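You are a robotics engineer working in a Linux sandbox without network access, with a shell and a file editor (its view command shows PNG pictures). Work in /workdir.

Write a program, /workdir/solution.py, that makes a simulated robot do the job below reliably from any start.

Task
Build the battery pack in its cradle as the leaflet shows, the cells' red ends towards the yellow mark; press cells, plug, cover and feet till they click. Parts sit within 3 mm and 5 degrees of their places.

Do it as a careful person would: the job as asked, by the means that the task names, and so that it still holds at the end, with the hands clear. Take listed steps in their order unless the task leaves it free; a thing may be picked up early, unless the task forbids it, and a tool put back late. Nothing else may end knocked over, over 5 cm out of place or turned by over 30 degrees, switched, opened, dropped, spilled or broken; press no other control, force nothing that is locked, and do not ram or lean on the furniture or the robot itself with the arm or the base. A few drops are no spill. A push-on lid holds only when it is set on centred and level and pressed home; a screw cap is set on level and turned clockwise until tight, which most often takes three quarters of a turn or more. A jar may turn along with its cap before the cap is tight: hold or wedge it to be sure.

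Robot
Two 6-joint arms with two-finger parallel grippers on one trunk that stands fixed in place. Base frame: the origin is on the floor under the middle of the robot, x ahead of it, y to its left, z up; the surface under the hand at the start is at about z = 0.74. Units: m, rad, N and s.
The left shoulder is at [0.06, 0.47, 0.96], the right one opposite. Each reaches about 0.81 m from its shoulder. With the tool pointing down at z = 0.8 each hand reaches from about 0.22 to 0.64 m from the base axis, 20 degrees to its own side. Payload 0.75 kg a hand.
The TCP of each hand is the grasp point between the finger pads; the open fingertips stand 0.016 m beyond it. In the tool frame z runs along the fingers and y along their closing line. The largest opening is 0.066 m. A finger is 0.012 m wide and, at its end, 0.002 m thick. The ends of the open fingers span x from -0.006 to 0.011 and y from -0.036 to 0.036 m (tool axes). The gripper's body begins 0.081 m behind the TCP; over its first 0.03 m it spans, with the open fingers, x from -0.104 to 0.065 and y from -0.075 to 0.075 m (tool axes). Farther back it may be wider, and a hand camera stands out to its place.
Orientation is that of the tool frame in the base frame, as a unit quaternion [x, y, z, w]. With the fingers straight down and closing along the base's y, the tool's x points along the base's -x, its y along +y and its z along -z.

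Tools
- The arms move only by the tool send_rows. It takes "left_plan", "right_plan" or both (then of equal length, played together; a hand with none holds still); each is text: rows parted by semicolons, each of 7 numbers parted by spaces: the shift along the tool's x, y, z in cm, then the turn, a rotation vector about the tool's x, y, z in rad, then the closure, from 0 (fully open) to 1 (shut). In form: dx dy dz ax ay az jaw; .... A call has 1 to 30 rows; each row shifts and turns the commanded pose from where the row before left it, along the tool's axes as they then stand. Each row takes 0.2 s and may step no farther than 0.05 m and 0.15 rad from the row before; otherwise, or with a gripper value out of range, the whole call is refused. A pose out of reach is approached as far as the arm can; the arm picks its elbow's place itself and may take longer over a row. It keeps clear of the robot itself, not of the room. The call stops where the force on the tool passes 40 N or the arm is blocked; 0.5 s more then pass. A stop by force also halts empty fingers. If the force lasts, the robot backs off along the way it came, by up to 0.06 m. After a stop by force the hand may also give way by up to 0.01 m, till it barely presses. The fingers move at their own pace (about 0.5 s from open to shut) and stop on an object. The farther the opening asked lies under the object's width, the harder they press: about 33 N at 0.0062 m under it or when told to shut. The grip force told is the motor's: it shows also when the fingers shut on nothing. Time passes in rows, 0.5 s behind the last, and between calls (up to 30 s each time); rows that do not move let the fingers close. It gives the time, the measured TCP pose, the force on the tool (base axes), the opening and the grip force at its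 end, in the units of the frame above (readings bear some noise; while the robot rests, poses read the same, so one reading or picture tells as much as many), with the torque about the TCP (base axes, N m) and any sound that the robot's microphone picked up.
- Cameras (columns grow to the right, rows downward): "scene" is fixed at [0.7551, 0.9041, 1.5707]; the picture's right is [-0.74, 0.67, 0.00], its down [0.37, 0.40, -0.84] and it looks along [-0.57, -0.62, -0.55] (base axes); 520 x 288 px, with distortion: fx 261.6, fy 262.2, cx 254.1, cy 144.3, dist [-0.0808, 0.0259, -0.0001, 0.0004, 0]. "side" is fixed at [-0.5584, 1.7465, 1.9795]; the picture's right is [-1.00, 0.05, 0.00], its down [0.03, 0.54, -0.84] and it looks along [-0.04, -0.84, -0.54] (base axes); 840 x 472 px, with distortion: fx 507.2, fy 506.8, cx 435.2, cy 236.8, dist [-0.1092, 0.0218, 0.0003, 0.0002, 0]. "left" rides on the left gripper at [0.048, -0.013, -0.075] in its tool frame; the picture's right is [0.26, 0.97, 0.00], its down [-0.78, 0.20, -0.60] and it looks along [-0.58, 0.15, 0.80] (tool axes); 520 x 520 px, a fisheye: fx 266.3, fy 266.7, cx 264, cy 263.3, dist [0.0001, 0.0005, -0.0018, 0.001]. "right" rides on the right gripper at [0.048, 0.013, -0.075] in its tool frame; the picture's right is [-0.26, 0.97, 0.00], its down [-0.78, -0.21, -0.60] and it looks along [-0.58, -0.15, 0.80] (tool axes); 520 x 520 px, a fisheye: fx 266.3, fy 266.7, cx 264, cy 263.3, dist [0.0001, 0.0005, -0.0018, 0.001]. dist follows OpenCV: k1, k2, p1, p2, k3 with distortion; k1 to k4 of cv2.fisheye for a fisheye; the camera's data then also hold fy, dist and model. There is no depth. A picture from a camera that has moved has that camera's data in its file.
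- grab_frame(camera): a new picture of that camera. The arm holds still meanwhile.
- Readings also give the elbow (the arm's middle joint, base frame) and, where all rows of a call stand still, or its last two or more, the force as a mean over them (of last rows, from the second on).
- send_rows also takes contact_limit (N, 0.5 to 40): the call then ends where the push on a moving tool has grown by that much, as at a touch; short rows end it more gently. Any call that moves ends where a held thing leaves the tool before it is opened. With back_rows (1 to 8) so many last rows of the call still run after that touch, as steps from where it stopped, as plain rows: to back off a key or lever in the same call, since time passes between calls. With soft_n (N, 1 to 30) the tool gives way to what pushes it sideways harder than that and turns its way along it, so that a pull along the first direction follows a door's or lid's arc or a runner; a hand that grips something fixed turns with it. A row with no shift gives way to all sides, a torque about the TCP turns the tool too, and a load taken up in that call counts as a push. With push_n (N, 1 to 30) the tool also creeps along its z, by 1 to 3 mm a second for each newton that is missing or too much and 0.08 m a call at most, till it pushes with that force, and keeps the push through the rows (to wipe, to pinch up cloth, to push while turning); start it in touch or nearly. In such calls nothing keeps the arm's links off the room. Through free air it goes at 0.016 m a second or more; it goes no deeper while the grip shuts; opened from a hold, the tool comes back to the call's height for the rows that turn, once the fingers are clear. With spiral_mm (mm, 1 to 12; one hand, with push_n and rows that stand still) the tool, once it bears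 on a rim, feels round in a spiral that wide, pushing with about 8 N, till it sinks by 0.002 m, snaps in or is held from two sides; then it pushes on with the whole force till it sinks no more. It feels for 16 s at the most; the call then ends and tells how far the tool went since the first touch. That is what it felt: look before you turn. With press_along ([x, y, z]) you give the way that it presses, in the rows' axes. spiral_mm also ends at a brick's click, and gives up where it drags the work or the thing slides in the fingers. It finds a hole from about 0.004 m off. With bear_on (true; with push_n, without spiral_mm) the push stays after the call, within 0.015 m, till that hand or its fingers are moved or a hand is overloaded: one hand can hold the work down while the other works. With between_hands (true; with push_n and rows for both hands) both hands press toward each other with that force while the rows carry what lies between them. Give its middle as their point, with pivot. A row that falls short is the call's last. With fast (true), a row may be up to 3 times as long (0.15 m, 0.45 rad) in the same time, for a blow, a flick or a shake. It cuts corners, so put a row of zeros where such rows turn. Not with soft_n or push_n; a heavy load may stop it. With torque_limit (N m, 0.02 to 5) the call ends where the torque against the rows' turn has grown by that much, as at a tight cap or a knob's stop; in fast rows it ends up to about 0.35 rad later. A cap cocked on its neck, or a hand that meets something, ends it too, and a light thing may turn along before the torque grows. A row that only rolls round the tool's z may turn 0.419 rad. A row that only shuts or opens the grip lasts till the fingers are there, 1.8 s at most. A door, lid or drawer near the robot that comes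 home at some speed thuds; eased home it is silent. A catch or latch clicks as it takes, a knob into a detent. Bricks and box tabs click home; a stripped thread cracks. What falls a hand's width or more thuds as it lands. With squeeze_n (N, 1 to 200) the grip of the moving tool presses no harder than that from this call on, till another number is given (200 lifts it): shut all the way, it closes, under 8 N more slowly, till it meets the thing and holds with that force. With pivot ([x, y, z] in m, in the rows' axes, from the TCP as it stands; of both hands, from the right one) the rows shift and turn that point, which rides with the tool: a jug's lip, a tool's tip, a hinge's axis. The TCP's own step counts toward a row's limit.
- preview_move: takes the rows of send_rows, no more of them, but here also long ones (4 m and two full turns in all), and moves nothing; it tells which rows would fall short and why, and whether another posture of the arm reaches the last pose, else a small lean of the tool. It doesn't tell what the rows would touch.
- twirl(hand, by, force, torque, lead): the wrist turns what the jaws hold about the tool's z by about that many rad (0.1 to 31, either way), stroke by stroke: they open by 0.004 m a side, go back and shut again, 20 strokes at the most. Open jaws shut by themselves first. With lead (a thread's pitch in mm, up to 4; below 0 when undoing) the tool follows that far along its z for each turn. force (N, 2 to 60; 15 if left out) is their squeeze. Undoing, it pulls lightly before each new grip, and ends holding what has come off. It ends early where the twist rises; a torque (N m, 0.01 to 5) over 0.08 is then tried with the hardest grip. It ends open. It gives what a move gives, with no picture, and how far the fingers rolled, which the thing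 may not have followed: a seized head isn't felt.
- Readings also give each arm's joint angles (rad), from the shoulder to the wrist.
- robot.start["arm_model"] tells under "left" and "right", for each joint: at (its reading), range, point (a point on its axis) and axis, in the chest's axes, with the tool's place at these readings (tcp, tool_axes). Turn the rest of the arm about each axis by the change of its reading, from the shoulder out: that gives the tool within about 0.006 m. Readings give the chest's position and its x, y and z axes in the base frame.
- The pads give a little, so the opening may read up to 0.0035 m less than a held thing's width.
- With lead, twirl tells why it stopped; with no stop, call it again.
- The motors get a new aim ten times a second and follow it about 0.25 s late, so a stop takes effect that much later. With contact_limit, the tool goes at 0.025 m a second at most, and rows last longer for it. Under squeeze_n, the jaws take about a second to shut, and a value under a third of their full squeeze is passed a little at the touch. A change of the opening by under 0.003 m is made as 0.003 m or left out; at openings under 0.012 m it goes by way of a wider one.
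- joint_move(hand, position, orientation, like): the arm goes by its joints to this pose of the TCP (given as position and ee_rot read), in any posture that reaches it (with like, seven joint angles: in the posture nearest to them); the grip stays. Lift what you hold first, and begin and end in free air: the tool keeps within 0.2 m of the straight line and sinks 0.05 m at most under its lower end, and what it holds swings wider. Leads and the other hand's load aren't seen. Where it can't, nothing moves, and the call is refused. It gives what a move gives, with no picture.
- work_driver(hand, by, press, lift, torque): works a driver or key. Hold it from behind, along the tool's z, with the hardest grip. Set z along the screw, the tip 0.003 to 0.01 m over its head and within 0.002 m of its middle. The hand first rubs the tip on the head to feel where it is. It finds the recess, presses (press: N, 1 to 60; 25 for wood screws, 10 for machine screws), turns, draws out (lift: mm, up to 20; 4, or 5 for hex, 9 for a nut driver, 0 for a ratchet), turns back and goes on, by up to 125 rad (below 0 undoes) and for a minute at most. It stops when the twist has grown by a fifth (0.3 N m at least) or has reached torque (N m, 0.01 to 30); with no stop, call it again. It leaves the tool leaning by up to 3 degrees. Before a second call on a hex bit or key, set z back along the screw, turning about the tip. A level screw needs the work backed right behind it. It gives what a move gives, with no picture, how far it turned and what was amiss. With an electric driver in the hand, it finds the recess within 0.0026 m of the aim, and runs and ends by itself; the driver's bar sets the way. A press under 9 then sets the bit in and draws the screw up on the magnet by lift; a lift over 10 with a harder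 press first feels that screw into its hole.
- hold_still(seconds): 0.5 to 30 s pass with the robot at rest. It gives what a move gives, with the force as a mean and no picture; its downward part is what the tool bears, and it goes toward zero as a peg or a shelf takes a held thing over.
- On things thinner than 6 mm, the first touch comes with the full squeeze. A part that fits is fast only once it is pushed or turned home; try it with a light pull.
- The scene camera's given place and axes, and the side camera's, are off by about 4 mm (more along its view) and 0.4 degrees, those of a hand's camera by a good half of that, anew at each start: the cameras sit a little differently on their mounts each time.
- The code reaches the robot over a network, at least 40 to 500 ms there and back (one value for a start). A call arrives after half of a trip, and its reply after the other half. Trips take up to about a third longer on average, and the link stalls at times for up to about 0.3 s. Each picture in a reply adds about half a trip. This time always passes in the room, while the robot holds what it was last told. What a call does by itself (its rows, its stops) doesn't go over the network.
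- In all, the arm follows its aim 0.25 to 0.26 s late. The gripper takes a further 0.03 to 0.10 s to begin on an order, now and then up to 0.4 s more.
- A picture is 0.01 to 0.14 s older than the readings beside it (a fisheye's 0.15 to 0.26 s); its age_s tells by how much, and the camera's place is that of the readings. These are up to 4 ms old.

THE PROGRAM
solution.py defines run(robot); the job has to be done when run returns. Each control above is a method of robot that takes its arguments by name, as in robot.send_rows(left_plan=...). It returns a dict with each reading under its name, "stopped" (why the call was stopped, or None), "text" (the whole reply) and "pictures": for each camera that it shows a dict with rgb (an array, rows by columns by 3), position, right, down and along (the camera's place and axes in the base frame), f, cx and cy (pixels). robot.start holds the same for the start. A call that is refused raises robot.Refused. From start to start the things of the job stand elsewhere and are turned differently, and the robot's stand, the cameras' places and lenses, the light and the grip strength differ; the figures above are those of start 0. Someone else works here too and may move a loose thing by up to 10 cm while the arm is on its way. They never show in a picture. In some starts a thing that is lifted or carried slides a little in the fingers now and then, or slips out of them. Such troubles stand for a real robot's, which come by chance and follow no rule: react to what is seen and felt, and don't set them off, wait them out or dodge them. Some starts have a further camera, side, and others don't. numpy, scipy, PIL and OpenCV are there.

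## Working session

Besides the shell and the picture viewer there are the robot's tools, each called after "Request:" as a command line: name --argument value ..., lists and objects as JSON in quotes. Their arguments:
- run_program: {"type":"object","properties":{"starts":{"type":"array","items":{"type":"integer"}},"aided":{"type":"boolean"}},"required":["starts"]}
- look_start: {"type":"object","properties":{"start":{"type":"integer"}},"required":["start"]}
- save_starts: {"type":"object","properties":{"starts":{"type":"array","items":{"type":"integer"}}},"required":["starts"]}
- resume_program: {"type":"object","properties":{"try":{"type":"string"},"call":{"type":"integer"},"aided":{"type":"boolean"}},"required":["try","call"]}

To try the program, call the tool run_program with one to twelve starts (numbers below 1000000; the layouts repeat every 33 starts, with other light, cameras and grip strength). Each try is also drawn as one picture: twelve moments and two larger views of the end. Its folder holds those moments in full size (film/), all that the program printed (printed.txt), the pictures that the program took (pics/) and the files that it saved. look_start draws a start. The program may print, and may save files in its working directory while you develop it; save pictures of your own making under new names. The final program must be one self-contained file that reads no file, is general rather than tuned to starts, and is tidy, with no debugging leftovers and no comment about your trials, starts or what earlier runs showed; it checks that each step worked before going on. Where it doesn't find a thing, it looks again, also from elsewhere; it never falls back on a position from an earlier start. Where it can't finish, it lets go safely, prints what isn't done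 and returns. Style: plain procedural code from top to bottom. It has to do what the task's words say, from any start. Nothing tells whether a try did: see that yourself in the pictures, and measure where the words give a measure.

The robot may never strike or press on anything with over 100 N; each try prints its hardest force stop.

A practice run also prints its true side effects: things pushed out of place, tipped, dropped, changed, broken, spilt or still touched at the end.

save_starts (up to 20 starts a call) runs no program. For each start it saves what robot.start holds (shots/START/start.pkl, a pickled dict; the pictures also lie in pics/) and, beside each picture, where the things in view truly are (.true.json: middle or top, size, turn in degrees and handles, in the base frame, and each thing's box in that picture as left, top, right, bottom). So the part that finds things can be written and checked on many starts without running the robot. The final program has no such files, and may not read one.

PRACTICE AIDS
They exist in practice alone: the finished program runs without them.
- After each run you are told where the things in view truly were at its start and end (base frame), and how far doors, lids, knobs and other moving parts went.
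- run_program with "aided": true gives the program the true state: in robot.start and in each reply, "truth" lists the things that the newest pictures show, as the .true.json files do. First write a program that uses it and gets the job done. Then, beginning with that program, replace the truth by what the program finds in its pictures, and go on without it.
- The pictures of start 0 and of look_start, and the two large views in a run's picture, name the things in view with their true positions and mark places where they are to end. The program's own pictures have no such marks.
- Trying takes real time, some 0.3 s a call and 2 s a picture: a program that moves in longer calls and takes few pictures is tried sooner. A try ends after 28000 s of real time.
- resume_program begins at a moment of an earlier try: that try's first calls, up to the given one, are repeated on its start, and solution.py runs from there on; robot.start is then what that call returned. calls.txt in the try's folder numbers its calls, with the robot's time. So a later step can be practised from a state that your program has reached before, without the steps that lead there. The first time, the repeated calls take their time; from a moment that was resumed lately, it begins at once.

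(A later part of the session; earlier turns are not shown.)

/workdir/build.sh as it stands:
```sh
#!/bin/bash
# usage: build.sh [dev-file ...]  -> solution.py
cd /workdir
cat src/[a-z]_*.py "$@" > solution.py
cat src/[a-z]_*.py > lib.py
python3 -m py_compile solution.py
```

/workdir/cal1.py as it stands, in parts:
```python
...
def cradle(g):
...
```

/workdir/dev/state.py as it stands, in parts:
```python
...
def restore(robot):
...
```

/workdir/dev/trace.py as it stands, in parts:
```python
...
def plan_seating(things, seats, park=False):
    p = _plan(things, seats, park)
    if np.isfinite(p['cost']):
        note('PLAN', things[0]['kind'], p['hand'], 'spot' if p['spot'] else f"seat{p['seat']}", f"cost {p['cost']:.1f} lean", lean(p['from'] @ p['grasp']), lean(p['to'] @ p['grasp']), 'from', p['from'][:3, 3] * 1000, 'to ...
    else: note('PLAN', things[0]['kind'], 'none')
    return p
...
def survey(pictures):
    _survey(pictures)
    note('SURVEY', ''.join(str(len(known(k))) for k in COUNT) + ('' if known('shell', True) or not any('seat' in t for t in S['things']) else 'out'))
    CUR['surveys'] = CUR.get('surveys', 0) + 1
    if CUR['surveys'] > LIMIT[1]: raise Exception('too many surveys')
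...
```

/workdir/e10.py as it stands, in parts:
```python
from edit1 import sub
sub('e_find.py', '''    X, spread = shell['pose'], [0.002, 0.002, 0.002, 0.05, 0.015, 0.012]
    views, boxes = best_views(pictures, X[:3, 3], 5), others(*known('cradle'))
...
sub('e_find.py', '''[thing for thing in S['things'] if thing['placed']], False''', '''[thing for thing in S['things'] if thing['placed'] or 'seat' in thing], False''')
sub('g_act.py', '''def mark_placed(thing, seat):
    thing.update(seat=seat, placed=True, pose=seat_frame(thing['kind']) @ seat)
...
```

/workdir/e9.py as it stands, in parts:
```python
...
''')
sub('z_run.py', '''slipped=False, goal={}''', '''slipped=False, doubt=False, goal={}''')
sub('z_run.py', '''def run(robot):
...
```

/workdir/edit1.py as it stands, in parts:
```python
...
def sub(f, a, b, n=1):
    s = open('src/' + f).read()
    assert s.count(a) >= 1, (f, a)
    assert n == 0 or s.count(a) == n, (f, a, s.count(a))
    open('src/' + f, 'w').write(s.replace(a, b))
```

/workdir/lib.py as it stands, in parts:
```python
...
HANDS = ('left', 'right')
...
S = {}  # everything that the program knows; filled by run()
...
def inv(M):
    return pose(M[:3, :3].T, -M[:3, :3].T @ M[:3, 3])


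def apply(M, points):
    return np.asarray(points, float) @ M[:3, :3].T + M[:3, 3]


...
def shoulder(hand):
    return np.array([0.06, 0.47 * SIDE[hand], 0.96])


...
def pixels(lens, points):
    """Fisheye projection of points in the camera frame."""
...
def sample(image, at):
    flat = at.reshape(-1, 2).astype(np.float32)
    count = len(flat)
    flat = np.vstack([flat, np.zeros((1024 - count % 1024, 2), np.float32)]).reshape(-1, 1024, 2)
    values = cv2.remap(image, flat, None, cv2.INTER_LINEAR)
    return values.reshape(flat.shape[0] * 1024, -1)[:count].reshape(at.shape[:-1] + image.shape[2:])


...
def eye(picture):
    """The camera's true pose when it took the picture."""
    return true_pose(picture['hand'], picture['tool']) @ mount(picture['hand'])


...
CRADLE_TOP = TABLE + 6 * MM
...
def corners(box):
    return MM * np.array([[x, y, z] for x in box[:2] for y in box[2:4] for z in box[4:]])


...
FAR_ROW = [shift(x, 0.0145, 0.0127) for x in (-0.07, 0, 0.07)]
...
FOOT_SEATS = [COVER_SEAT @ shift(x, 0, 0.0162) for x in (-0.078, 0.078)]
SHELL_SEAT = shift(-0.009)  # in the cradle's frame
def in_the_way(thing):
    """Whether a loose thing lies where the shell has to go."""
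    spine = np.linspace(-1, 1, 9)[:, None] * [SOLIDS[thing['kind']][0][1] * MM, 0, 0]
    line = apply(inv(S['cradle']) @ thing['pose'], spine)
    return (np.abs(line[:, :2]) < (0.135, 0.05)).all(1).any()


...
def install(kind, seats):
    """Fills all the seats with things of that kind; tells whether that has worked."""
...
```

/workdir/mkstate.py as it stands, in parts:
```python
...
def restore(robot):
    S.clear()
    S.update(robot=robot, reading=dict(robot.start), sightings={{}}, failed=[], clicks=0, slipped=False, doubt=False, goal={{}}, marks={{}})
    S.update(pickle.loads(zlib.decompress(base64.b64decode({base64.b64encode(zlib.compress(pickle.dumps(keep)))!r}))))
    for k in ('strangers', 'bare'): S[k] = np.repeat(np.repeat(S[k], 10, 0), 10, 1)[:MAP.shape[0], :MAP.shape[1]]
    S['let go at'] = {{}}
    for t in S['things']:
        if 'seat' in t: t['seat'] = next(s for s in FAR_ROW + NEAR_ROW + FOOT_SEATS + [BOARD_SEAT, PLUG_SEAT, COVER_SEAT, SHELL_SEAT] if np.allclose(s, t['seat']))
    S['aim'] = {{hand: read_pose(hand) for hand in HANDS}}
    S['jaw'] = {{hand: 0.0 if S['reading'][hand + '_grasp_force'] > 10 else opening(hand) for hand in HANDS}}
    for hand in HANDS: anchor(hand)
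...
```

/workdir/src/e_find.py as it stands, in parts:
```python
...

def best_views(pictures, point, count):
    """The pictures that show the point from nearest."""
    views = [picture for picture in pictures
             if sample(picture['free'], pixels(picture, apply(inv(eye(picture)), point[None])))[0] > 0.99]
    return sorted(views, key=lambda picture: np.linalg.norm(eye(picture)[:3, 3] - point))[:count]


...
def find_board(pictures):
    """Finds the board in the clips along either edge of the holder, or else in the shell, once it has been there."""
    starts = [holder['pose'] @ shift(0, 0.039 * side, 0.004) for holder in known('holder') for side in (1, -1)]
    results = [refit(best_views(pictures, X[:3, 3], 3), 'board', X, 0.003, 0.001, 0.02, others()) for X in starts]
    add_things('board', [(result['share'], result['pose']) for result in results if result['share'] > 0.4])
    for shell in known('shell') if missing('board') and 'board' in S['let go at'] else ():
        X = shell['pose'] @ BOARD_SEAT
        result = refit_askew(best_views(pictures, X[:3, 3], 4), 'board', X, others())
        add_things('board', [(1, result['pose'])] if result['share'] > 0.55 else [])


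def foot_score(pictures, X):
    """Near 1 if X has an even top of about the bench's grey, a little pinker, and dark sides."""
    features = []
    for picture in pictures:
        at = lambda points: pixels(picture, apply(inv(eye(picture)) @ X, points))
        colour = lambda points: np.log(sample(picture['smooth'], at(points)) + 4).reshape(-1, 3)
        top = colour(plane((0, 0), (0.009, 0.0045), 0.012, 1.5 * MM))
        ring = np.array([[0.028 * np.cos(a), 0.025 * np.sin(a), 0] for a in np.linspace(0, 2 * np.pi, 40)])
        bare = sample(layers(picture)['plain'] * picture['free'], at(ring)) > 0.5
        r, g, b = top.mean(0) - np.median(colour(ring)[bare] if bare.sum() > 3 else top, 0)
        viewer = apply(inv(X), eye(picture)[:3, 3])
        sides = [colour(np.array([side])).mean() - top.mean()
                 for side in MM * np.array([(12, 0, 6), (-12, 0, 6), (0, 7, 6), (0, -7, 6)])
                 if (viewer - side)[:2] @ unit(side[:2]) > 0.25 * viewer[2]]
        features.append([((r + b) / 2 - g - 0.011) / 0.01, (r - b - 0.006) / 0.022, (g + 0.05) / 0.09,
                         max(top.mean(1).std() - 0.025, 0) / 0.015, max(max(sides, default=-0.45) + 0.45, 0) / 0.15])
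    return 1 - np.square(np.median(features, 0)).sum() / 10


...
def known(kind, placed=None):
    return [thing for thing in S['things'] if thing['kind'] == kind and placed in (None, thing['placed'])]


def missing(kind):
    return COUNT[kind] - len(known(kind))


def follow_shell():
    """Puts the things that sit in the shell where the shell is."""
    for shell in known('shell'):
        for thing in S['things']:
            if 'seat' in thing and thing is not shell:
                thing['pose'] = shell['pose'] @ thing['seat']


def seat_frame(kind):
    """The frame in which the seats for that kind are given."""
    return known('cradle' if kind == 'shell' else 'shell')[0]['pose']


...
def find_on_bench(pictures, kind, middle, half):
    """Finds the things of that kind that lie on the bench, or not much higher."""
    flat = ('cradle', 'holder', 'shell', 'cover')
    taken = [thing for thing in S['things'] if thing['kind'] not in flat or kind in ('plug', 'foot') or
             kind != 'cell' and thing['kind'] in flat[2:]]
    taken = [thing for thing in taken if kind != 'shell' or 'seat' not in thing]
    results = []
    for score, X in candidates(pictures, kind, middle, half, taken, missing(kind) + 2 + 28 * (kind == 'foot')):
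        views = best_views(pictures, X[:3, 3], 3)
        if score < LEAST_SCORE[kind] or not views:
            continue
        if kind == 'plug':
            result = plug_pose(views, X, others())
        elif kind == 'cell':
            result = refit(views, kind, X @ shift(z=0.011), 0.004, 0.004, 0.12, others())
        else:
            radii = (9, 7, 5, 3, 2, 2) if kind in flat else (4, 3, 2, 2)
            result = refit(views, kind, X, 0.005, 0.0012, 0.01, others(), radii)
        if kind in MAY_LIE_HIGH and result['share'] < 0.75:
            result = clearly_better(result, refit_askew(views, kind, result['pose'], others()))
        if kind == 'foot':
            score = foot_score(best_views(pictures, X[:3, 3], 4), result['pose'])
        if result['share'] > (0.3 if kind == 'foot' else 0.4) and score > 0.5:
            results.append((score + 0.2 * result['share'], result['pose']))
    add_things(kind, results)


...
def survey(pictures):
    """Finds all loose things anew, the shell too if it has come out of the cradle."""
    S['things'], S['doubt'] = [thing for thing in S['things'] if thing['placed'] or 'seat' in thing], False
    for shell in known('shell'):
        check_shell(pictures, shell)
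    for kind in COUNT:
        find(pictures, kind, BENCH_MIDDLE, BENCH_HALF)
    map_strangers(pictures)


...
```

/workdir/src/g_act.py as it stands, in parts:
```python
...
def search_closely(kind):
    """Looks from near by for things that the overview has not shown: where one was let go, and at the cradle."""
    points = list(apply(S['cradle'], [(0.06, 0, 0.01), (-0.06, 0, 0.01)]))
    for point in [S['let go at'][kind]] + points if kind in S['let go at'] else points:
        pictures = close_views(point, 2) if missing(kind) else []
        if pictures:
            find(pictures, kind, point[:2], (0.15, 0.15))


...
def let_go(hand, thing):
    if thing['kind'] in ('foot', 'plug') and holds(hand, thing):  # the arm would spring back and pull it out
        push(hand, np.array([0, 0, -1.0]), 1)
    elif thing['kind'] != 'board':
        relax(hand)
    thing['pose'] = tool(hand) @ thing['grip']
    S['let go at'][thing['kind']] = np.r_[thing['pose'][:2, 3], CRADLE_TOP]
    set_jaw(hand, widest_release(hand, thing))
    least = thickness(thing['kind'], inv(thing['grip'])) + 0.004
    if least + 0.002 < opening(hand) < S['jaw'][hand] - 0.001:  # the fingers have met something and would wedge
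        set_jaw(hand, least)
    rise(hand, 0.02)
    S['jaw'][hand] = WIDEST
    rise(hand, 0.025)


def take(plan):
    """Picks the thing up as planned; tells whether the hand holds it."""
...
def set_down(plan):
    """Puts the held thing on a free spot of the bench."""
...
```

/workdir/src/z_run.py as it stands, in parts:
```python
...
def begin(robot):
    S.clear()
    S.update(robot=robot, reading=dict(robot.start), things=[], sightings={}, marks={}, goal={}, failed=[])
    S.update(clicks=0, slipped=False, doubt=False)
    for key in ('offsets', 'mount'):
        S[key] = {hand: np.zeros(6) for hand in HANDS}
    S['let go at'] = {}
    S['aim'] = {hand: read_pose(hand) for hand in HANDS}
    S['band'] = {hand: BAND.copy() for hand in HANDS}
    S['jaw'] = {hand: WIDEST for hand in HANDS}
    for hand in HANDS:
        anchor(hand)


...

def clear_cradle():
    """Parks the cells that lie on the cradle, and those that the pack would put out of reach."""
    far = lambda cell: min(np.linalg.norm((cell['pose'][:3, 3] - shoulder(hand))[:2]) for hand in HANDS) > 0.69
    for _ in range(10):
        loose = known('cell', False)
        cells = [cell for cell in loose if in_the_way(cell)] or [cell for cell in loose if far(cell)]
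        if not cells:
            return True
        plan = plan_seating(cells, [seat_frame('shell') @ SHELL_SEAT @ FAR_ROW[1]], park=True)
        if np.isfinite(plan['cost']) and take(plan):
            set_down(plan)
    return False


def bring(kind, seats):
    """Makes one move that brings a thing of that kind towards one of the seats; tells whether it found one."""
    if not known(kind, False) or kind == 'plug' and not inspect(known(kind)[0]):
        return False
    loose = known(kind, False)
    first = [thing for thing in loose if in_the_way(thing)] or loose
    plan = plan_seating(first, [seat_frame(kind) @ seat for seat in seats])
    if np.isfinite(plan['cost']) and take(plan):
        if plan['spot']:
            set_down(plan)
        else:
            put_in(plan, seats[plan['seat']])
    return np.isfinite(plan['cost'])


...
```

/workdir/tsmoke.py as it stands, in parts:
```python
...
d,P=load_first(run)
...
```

```bash
cd /workdir && cat > e.py <<'EOF'
from edit1 import sub
sub('e_find.py', '''def best_views(pictures, point, count):
    """The pictures that show the point from nearest."""
    views = [picture for picture in pictures
             if sample(picture['free'], pixels(picture, apply(inv(eye(picture)), point[None])))[0] > 0.99]
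    return sorted(views, key=lambda picture: np.linalg.norm(eye(picture)[:3, 3] - point))[:count]
''', '''def best_views(pictures, points, count):
    """The pictures that show the point, or all the points, from nearest."""
    points = np.atleast_2d(points)
    views = [picture for picture in pictures
             if sample(picture['free'], pixels(picture, apply(inv(eye(picture)), points))).min() > 0.99]
    return sorted(views, key=lambda picture: np.linalg.norm(eye(picture)[:3, 3] - points.mean(0)))[:count]
''')
sub('e_find.py', '''    features = []
    for picture in pictures:
        at = lambda''', '''    features = []
    for picture in best_views(pictures, apply(X, corners((-9, 9, -4.5, 4.5, 12, 12))), 4):
        at = lambda''')
sub('e_find.py', "    return 1 - np.square(np.median(features, 0)).sum() / 10\n", "    return 1 - np.square(np.median(features, 0)).sum() / 10 if features else 0\n")
sub('e_find.py', "            score = foot_score(best_views(pictures, X[:3, 3], 4), result['pose'])\n", "            score = min(score - 1.7, 0) + foot_score(pictures, result['pose'])\n")
sub('e_find.py', """    for shell in known('shell') if missing('board') and 'board' in S['let go at'] else ():
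""", """    for shell in known('shell') if missing('board') and any(map(in_the_way, lost('board'))) else ():
""")
sub('e_find.py', '''def follow_shell():''', '''def lost(kind):
    """The things of that kind that are no longer seen where they were, the latest first."""
    return [thing for thing in S['former'][::-1] if thing['kind'] == kind
            and all(np.linalg.norm((thing['pose'] - one['pose'])[:3, 3]) > 0.02 for one in known(kind))]


def follow_shell():''')
sub('e_find.py', '''    S['things'], S['doubt'] = [thing for thing in S['things'] if thing['placed'] or 'seat' in thing], False
''', '''    loose = lambda thing: not thing['placed'] and 'seat' not in thing
    S['former'] = [thing for thing in S['former'] if missing(thing['kind'])] + list(filter(loose, S['things']))
    S['things'], S['doubt'] = [thing for thing in S['things'] if not loose(thing)], False
''')
sub('g_act.py', '''    """Looks from near by for things that the overview has not shown: where one was let go, and at the cradle."""
    points = list(apply(S['cradle'], [(0.06, 0, 0.01), (-0.06, 0, 0.01)]))
    for point in [S['let go at'][kind]] + points if kind in S['let go at'] else points:
''', '''    """Looks from near by for things that the overview has not shown: where they last were, and at the cradle."""
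    points = [np.r_[thing['pose'][:2, 3], CRADLE_TOP] for thing in lost(kind)[:2]]
    for point in points + list(apply(S['cradle'], [(0.06, 0, 0.01), (-0.06, 0, 0.01)])):
''')
sub('g_act.py', "    S['let go at'][thing['kind']] = np.r_[thing['pose'][:2, 3], CRADLE_TOP]\n", "")
sub('z_run.py', "things=[], sightings", "things=[], former=[], sightings")
sub('z_run.py', "    S['let go at'] = {}\n", "")
sub('z_run.py', '''    """Parks the cells that lie on the cradle, and those that the pack would put out of reach."""
    far = lambda cell: min(np.linalg.norm((cell['pose'][:3, 3] - shoulder(hand))[:2]) for hand in HANDS) > 0.69
    for _ in range(10):
        loose = known('cell', False)
        cells = [cell for cell in loose if in_the_way(cell)] or [cell for cell in loose if far(cell)]
        if not cells:
            return True
        plan = plan_seating(cells, [seat_frame('shell') @ SHELL_SEAT @ FAR_ROW[1]], park=True)
        if np.isfinite(plan['cost']) and take(plan):
            set_down(plan)
    return False
''', '''    """Parks the cells that lie on the cradle, and the cells and feet that the pack would put out of reach."""
    far = lambda cell: min(np.linalg.norm((cell['pose'][:3, 3] - shoulder(hand))[:2]) for hand in HANDS) > 0.69
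    behind = lambda foot: (np.abs(apply(inv(S['cradle']), foot['pose'][:3, 3])[:2] - (0, 0.02)) < (0.14, 0.05)).all()
    for kind, seat, chosen in (('cell', FAR_ROW[1], in_the_way), ('cell', FAR_ROW[1], far),
                               ('foot', FOOT_SEATS[0], behind)):
        for _ in range(8 if chosen is in_the_way else 3):
            things = list(filter(chosen, known(kind, False)))
            plan = plan_seating(things, [S['cradle'] @ SHELL_SEAT @ seat], park=True) if things else {'cost': np.inf}
            if np.isfinite(plan['cost']) and take(plan):
                set_down(plan)
''')
EOF
./py e.py && sed -i "s/    S\['let go at'\] = {{}}/    S['former'] = []/" mkstate.py && grep -n "let go at" -r src dev/trace.py tsmoke.py mkstate.py; cat tsmoke.py
```

```text
"""./py tsmoke.py run : begin + find_cradle + survey + first plans on recorded pictures"""
from tcal import *
import types
run=sys.argv[1]
d,P=load_first(run)
start=pickle.load(open('shots/0/start.pkl','rb'))
class R: pass
r=R(); r.start=start
lib.anchor=lambda h:None
lib.begin(r)
for p in P: p['free']=free_view(p)
rest=P[8:]
lib.swoop=lambda *a:None
lib.overview=lambda:P[:8]
def look(hand):
    own=[i for i,p in enumerate(rest) if p['hand']==hand]
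    return rest.pop(own[-2] if len(own)>1 else own[0]) if own else [p for p in P if p['hand']==hand][-1]
lib.look=look
print(lib.get_ready(), {k:len(lib.known(k)) for k in lib.COUNT}, time.process_time())
p=lib.plan_seating(lib.known('shell'),[lib.seat_frame('shell')@lib.SHELL_SEAT]); print(p['cost'],p['hand'])
h=0
for t in S['things']: h+=t['pose'].sum()
print('hash',round(h,9),S['strangers'].sum(),S['bare'].sum())
for k,seats in (('cell',lib.FAR_ROW),('plug',[lib.PLUG_SEAT]),('foot',lib.FOOT_SEATS),('board',[lib.BOARD_SEAT])):
    p=lib.plan_seating(lib.known(k),[lib.seat_frame('shell')@lib.SHELL_SEAT@s for s in seats]); print(k,round(p['cost'],7),p['hand'],p['spot'])
lib.move=lambda hand,*t,**k: print('move',len(t),round(sum(M.sum() for M in t),8)) or True
S['reading'].update(start)
lib.travel('right',lib.shift(z=0.02)@p['from']@p['grasp']); lib.travel('left',lib.rest_pose('left'))
lib.go_to_rest=lambda h:None; lib.settle=lambda *a,**k:False; lib.rise=lambda *a:None
print(lib.press_with_fingertips(lib.known('cover')[0],lib.known('cover')[0]['pose']))
lib.look=lambda h:None
print(len(lib.close_views(lib.known('plug')[0]['pose'][:3,3],2)), lib.fill_from_near('cell',lib.FAR_ROW[0]))
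```

```bash
cd /workdir && cat > e.py <<'EOF'
s = open('src/z_run.py').read()
a, b = s.index('def clear_cradle'), s.index('def bring(')
s = s[:a] + '''def too_far(cell):
    return min(np.linalg.norm((cell['pose'][:3, 3] - shoulder(hand))[:2]) for hand in HANDS) > 0.69


def behind_pack(foot):
    x, y, _ = apply(inv(S['cradle']), foot['pose'][:3, 3])
    return abs(x) < 0.14 and -0.045 < y < 0.07


def clear_cradle():
    """Parks the cells that lie on the cradle, and the cells and feet that the pack would put out of reach."""
    for _ in range(12):
        cells, feet = known('cell', False), known('foot', False)
        cells = list(filter(in_the_way, cells)) or list(filter(too_far, cells))
        things, seat = (cells, FAR_ROW[1]) if cells else (list(filter(behind_pack, feet)), FOOT_SEATS[0])
        if not things:
            return
        plan = plan_seating(things, [S['cradle'] @ SHELL_SEAT @ seat], park=True)
        if np.isfinite(plan['cost']) and take(plan):
            set_down(plan)


''' + s[b:]
open('src/z_run.py', 'w').write(s)
EOF
./py e.py && cat >> tsmoke.py <<'EOF'
print('behind', [lib.behind_pack(f) for f in lib.known('foot')], lib.lost('foot'))
lib.take = lambda plan: print('park', plan['thing']['kind'], plan['hand'], round(plan['cost'], 1), (lib.inv(S['cradle']) @ plan['rest'])[:2, 3].round(3)) or True
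lib.set_down = lambda plan: plan['thing'].update(pose=plan['rest'])
lib.clear_cradle()
lib.survey(P[:8]); print({k: (len(lib.known(k)), len(lib.lost(k))) for k in lib.COUNT})
EOF
./build.sh dev/trace.py && timeout 250 ./py tsmoke.py runs/035_start149 | cut -c1-200 | tail -12; timeout 250 ./py tsmoke.py runs/034_start124 | cut -c1-200 | tail -6; awk 'length > 120' src/*.py
```

```text
move 15 22.92777316
move 13 -3.0625741
move 13 36.08944307
move 13 -3.66184262
False
move 11 10.85132584
move 12 -5.84376611
2 False
behind [np.False_, np.True_] []
park cell right 2.8 [ 0.32 -0.06]
park foot left 3.7 [-0.18  0.07]
{'holder': (1, 0), 'shell': (1, 0), 'cover': (1, 0), 'cell': (6, 1), 'board': (1, 0), 'plug': (1, 0), 'foot': (2, 1)}
behind [np.True_, np.False_] []
park cell right 1.7 [ 0.34 -0.02]
park cell left 1.6 [-0.14 -0.12]
park cell right 2.2 [0.28 0.11]
park foot left 4.0 [-0.18  0.07]
{'holder': (1, 0), 'shell': (1, 0), 'cover': (1, 0), 'cell': (6, 3), 'board': (1, 0), 'plug': (1, 0), 'foot': (2, 1)}
```

```bash
cd /workdir && ./py mkstate.py runs/035_start153 66 && cat > dev/exp153.py <<'EOF'

def run(robot):
    restore(robot)
    print(install('shell', [SHELL_SEAT]))
EOF
./build.sh dev/state.py dev/exp153.py dev/trace.py && echo built
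```

```text
built
```

Request:
resume_program --try "035_start153" --call 224

```text
start 153: the program ran to its end; ended at 583 s after 46 calls; force stops 0; side effects: none; picture: runs/038_start153/film.png
truly, at the start (base frame, m): battery shell middle [0.451, 0.163, 0.747], turned 16.0 degrees; protection board middle [0.392, -0.05, 0.753], turned -90.0 degrees; battery cell middle [0.287, 0.058, 0.749], turned -90.0 degrees; battery cell middle [0.555, -0.001, 0.752], turned 34.0 degrees; battery cell middle [0.345, -0.03, 0.753], turned -180.0 degrees; battery cell middle [0.465, -0.069, 0.755], turned -164.0 degrees; battery cell middle [0.566, -0.161, 0.749], turned 6.0 degrees; battery cell middle [0.618, -0.386, 0.749], turned -29.0 degrees; plug block middle [0.557, -0.095, 0.748], turned 25.0 degrees; battery cover middle [0.419, -0.256, 0.75], turned -167.0 degrees; rubber foot middle [0.445, -0.397, 0.746], turned 66.0 degrees; rubber foot middle [0.311, -0.418, 0.746], turned 177.0 degrees; cell holder middle [0.353, -0.05, 0.745], turned -90.0 degrees; leaflet middle [0.754, -0.073, 0.873], turned -81.0 degrees; laptop drive middle [0.492, 0.325, 0.795], turned -125.0 degrees; dusty fan middle [0.447, -0.52, 0.746], turned -78.0 degrees
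truly, at the end (base frame, m): battery shell middle [0.493, -0.049, 0.753], turned -90.0 degrees; protection board middle [0.392, -0.05, 0.753], turned -90.0 degrees; battery cell middle [0.287, 0.058, 0.749], turned -90.0 degrees; battery cell middle [0.507, 0.03, 0.759], turned -89.0 degrees; battery cell middle [0.345, -0.03, 0.753], turned -180.0 degrees; battery cell middle [0.507, -0.04, 0.759], turned -90.0 degrees; battery cell middle [0.524, -0.327, 0.749], turned 16.0 degrees; battery cell middle [0.507, -0.11, 0.758], turned -89.0 degrees; plug block middle [0.557, -0.095, 0.748], turned 25.0 degrees; battery cover middle [0.419, -0.256, 0.75], turned -167.0 degrees; rubber foot middle [0.445, -0.397, 0.746], turned 66.0 degrees; rubber foot middle [0.311, -0.418, 0.746], turned 177.0 degrees; dusty fan middle [0.447, -0.52, 0.746], turned -78.0 degrees; green network lead middle [0.465, 0.465, 0.743]; laptop drive middle [0.492, 0.325, 0.795], turned -125.0 degrees; drive holder middle [0.492, 0.325, 0.753], turned -125.0 degrees
True
anchor spiral S1116112 sh+ clicks 0 cpu 8
```

```bash
cd /workdir
cp -r src bak/src_039 && ./build.sh dev/trace.py
```

```text
(no output)
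```

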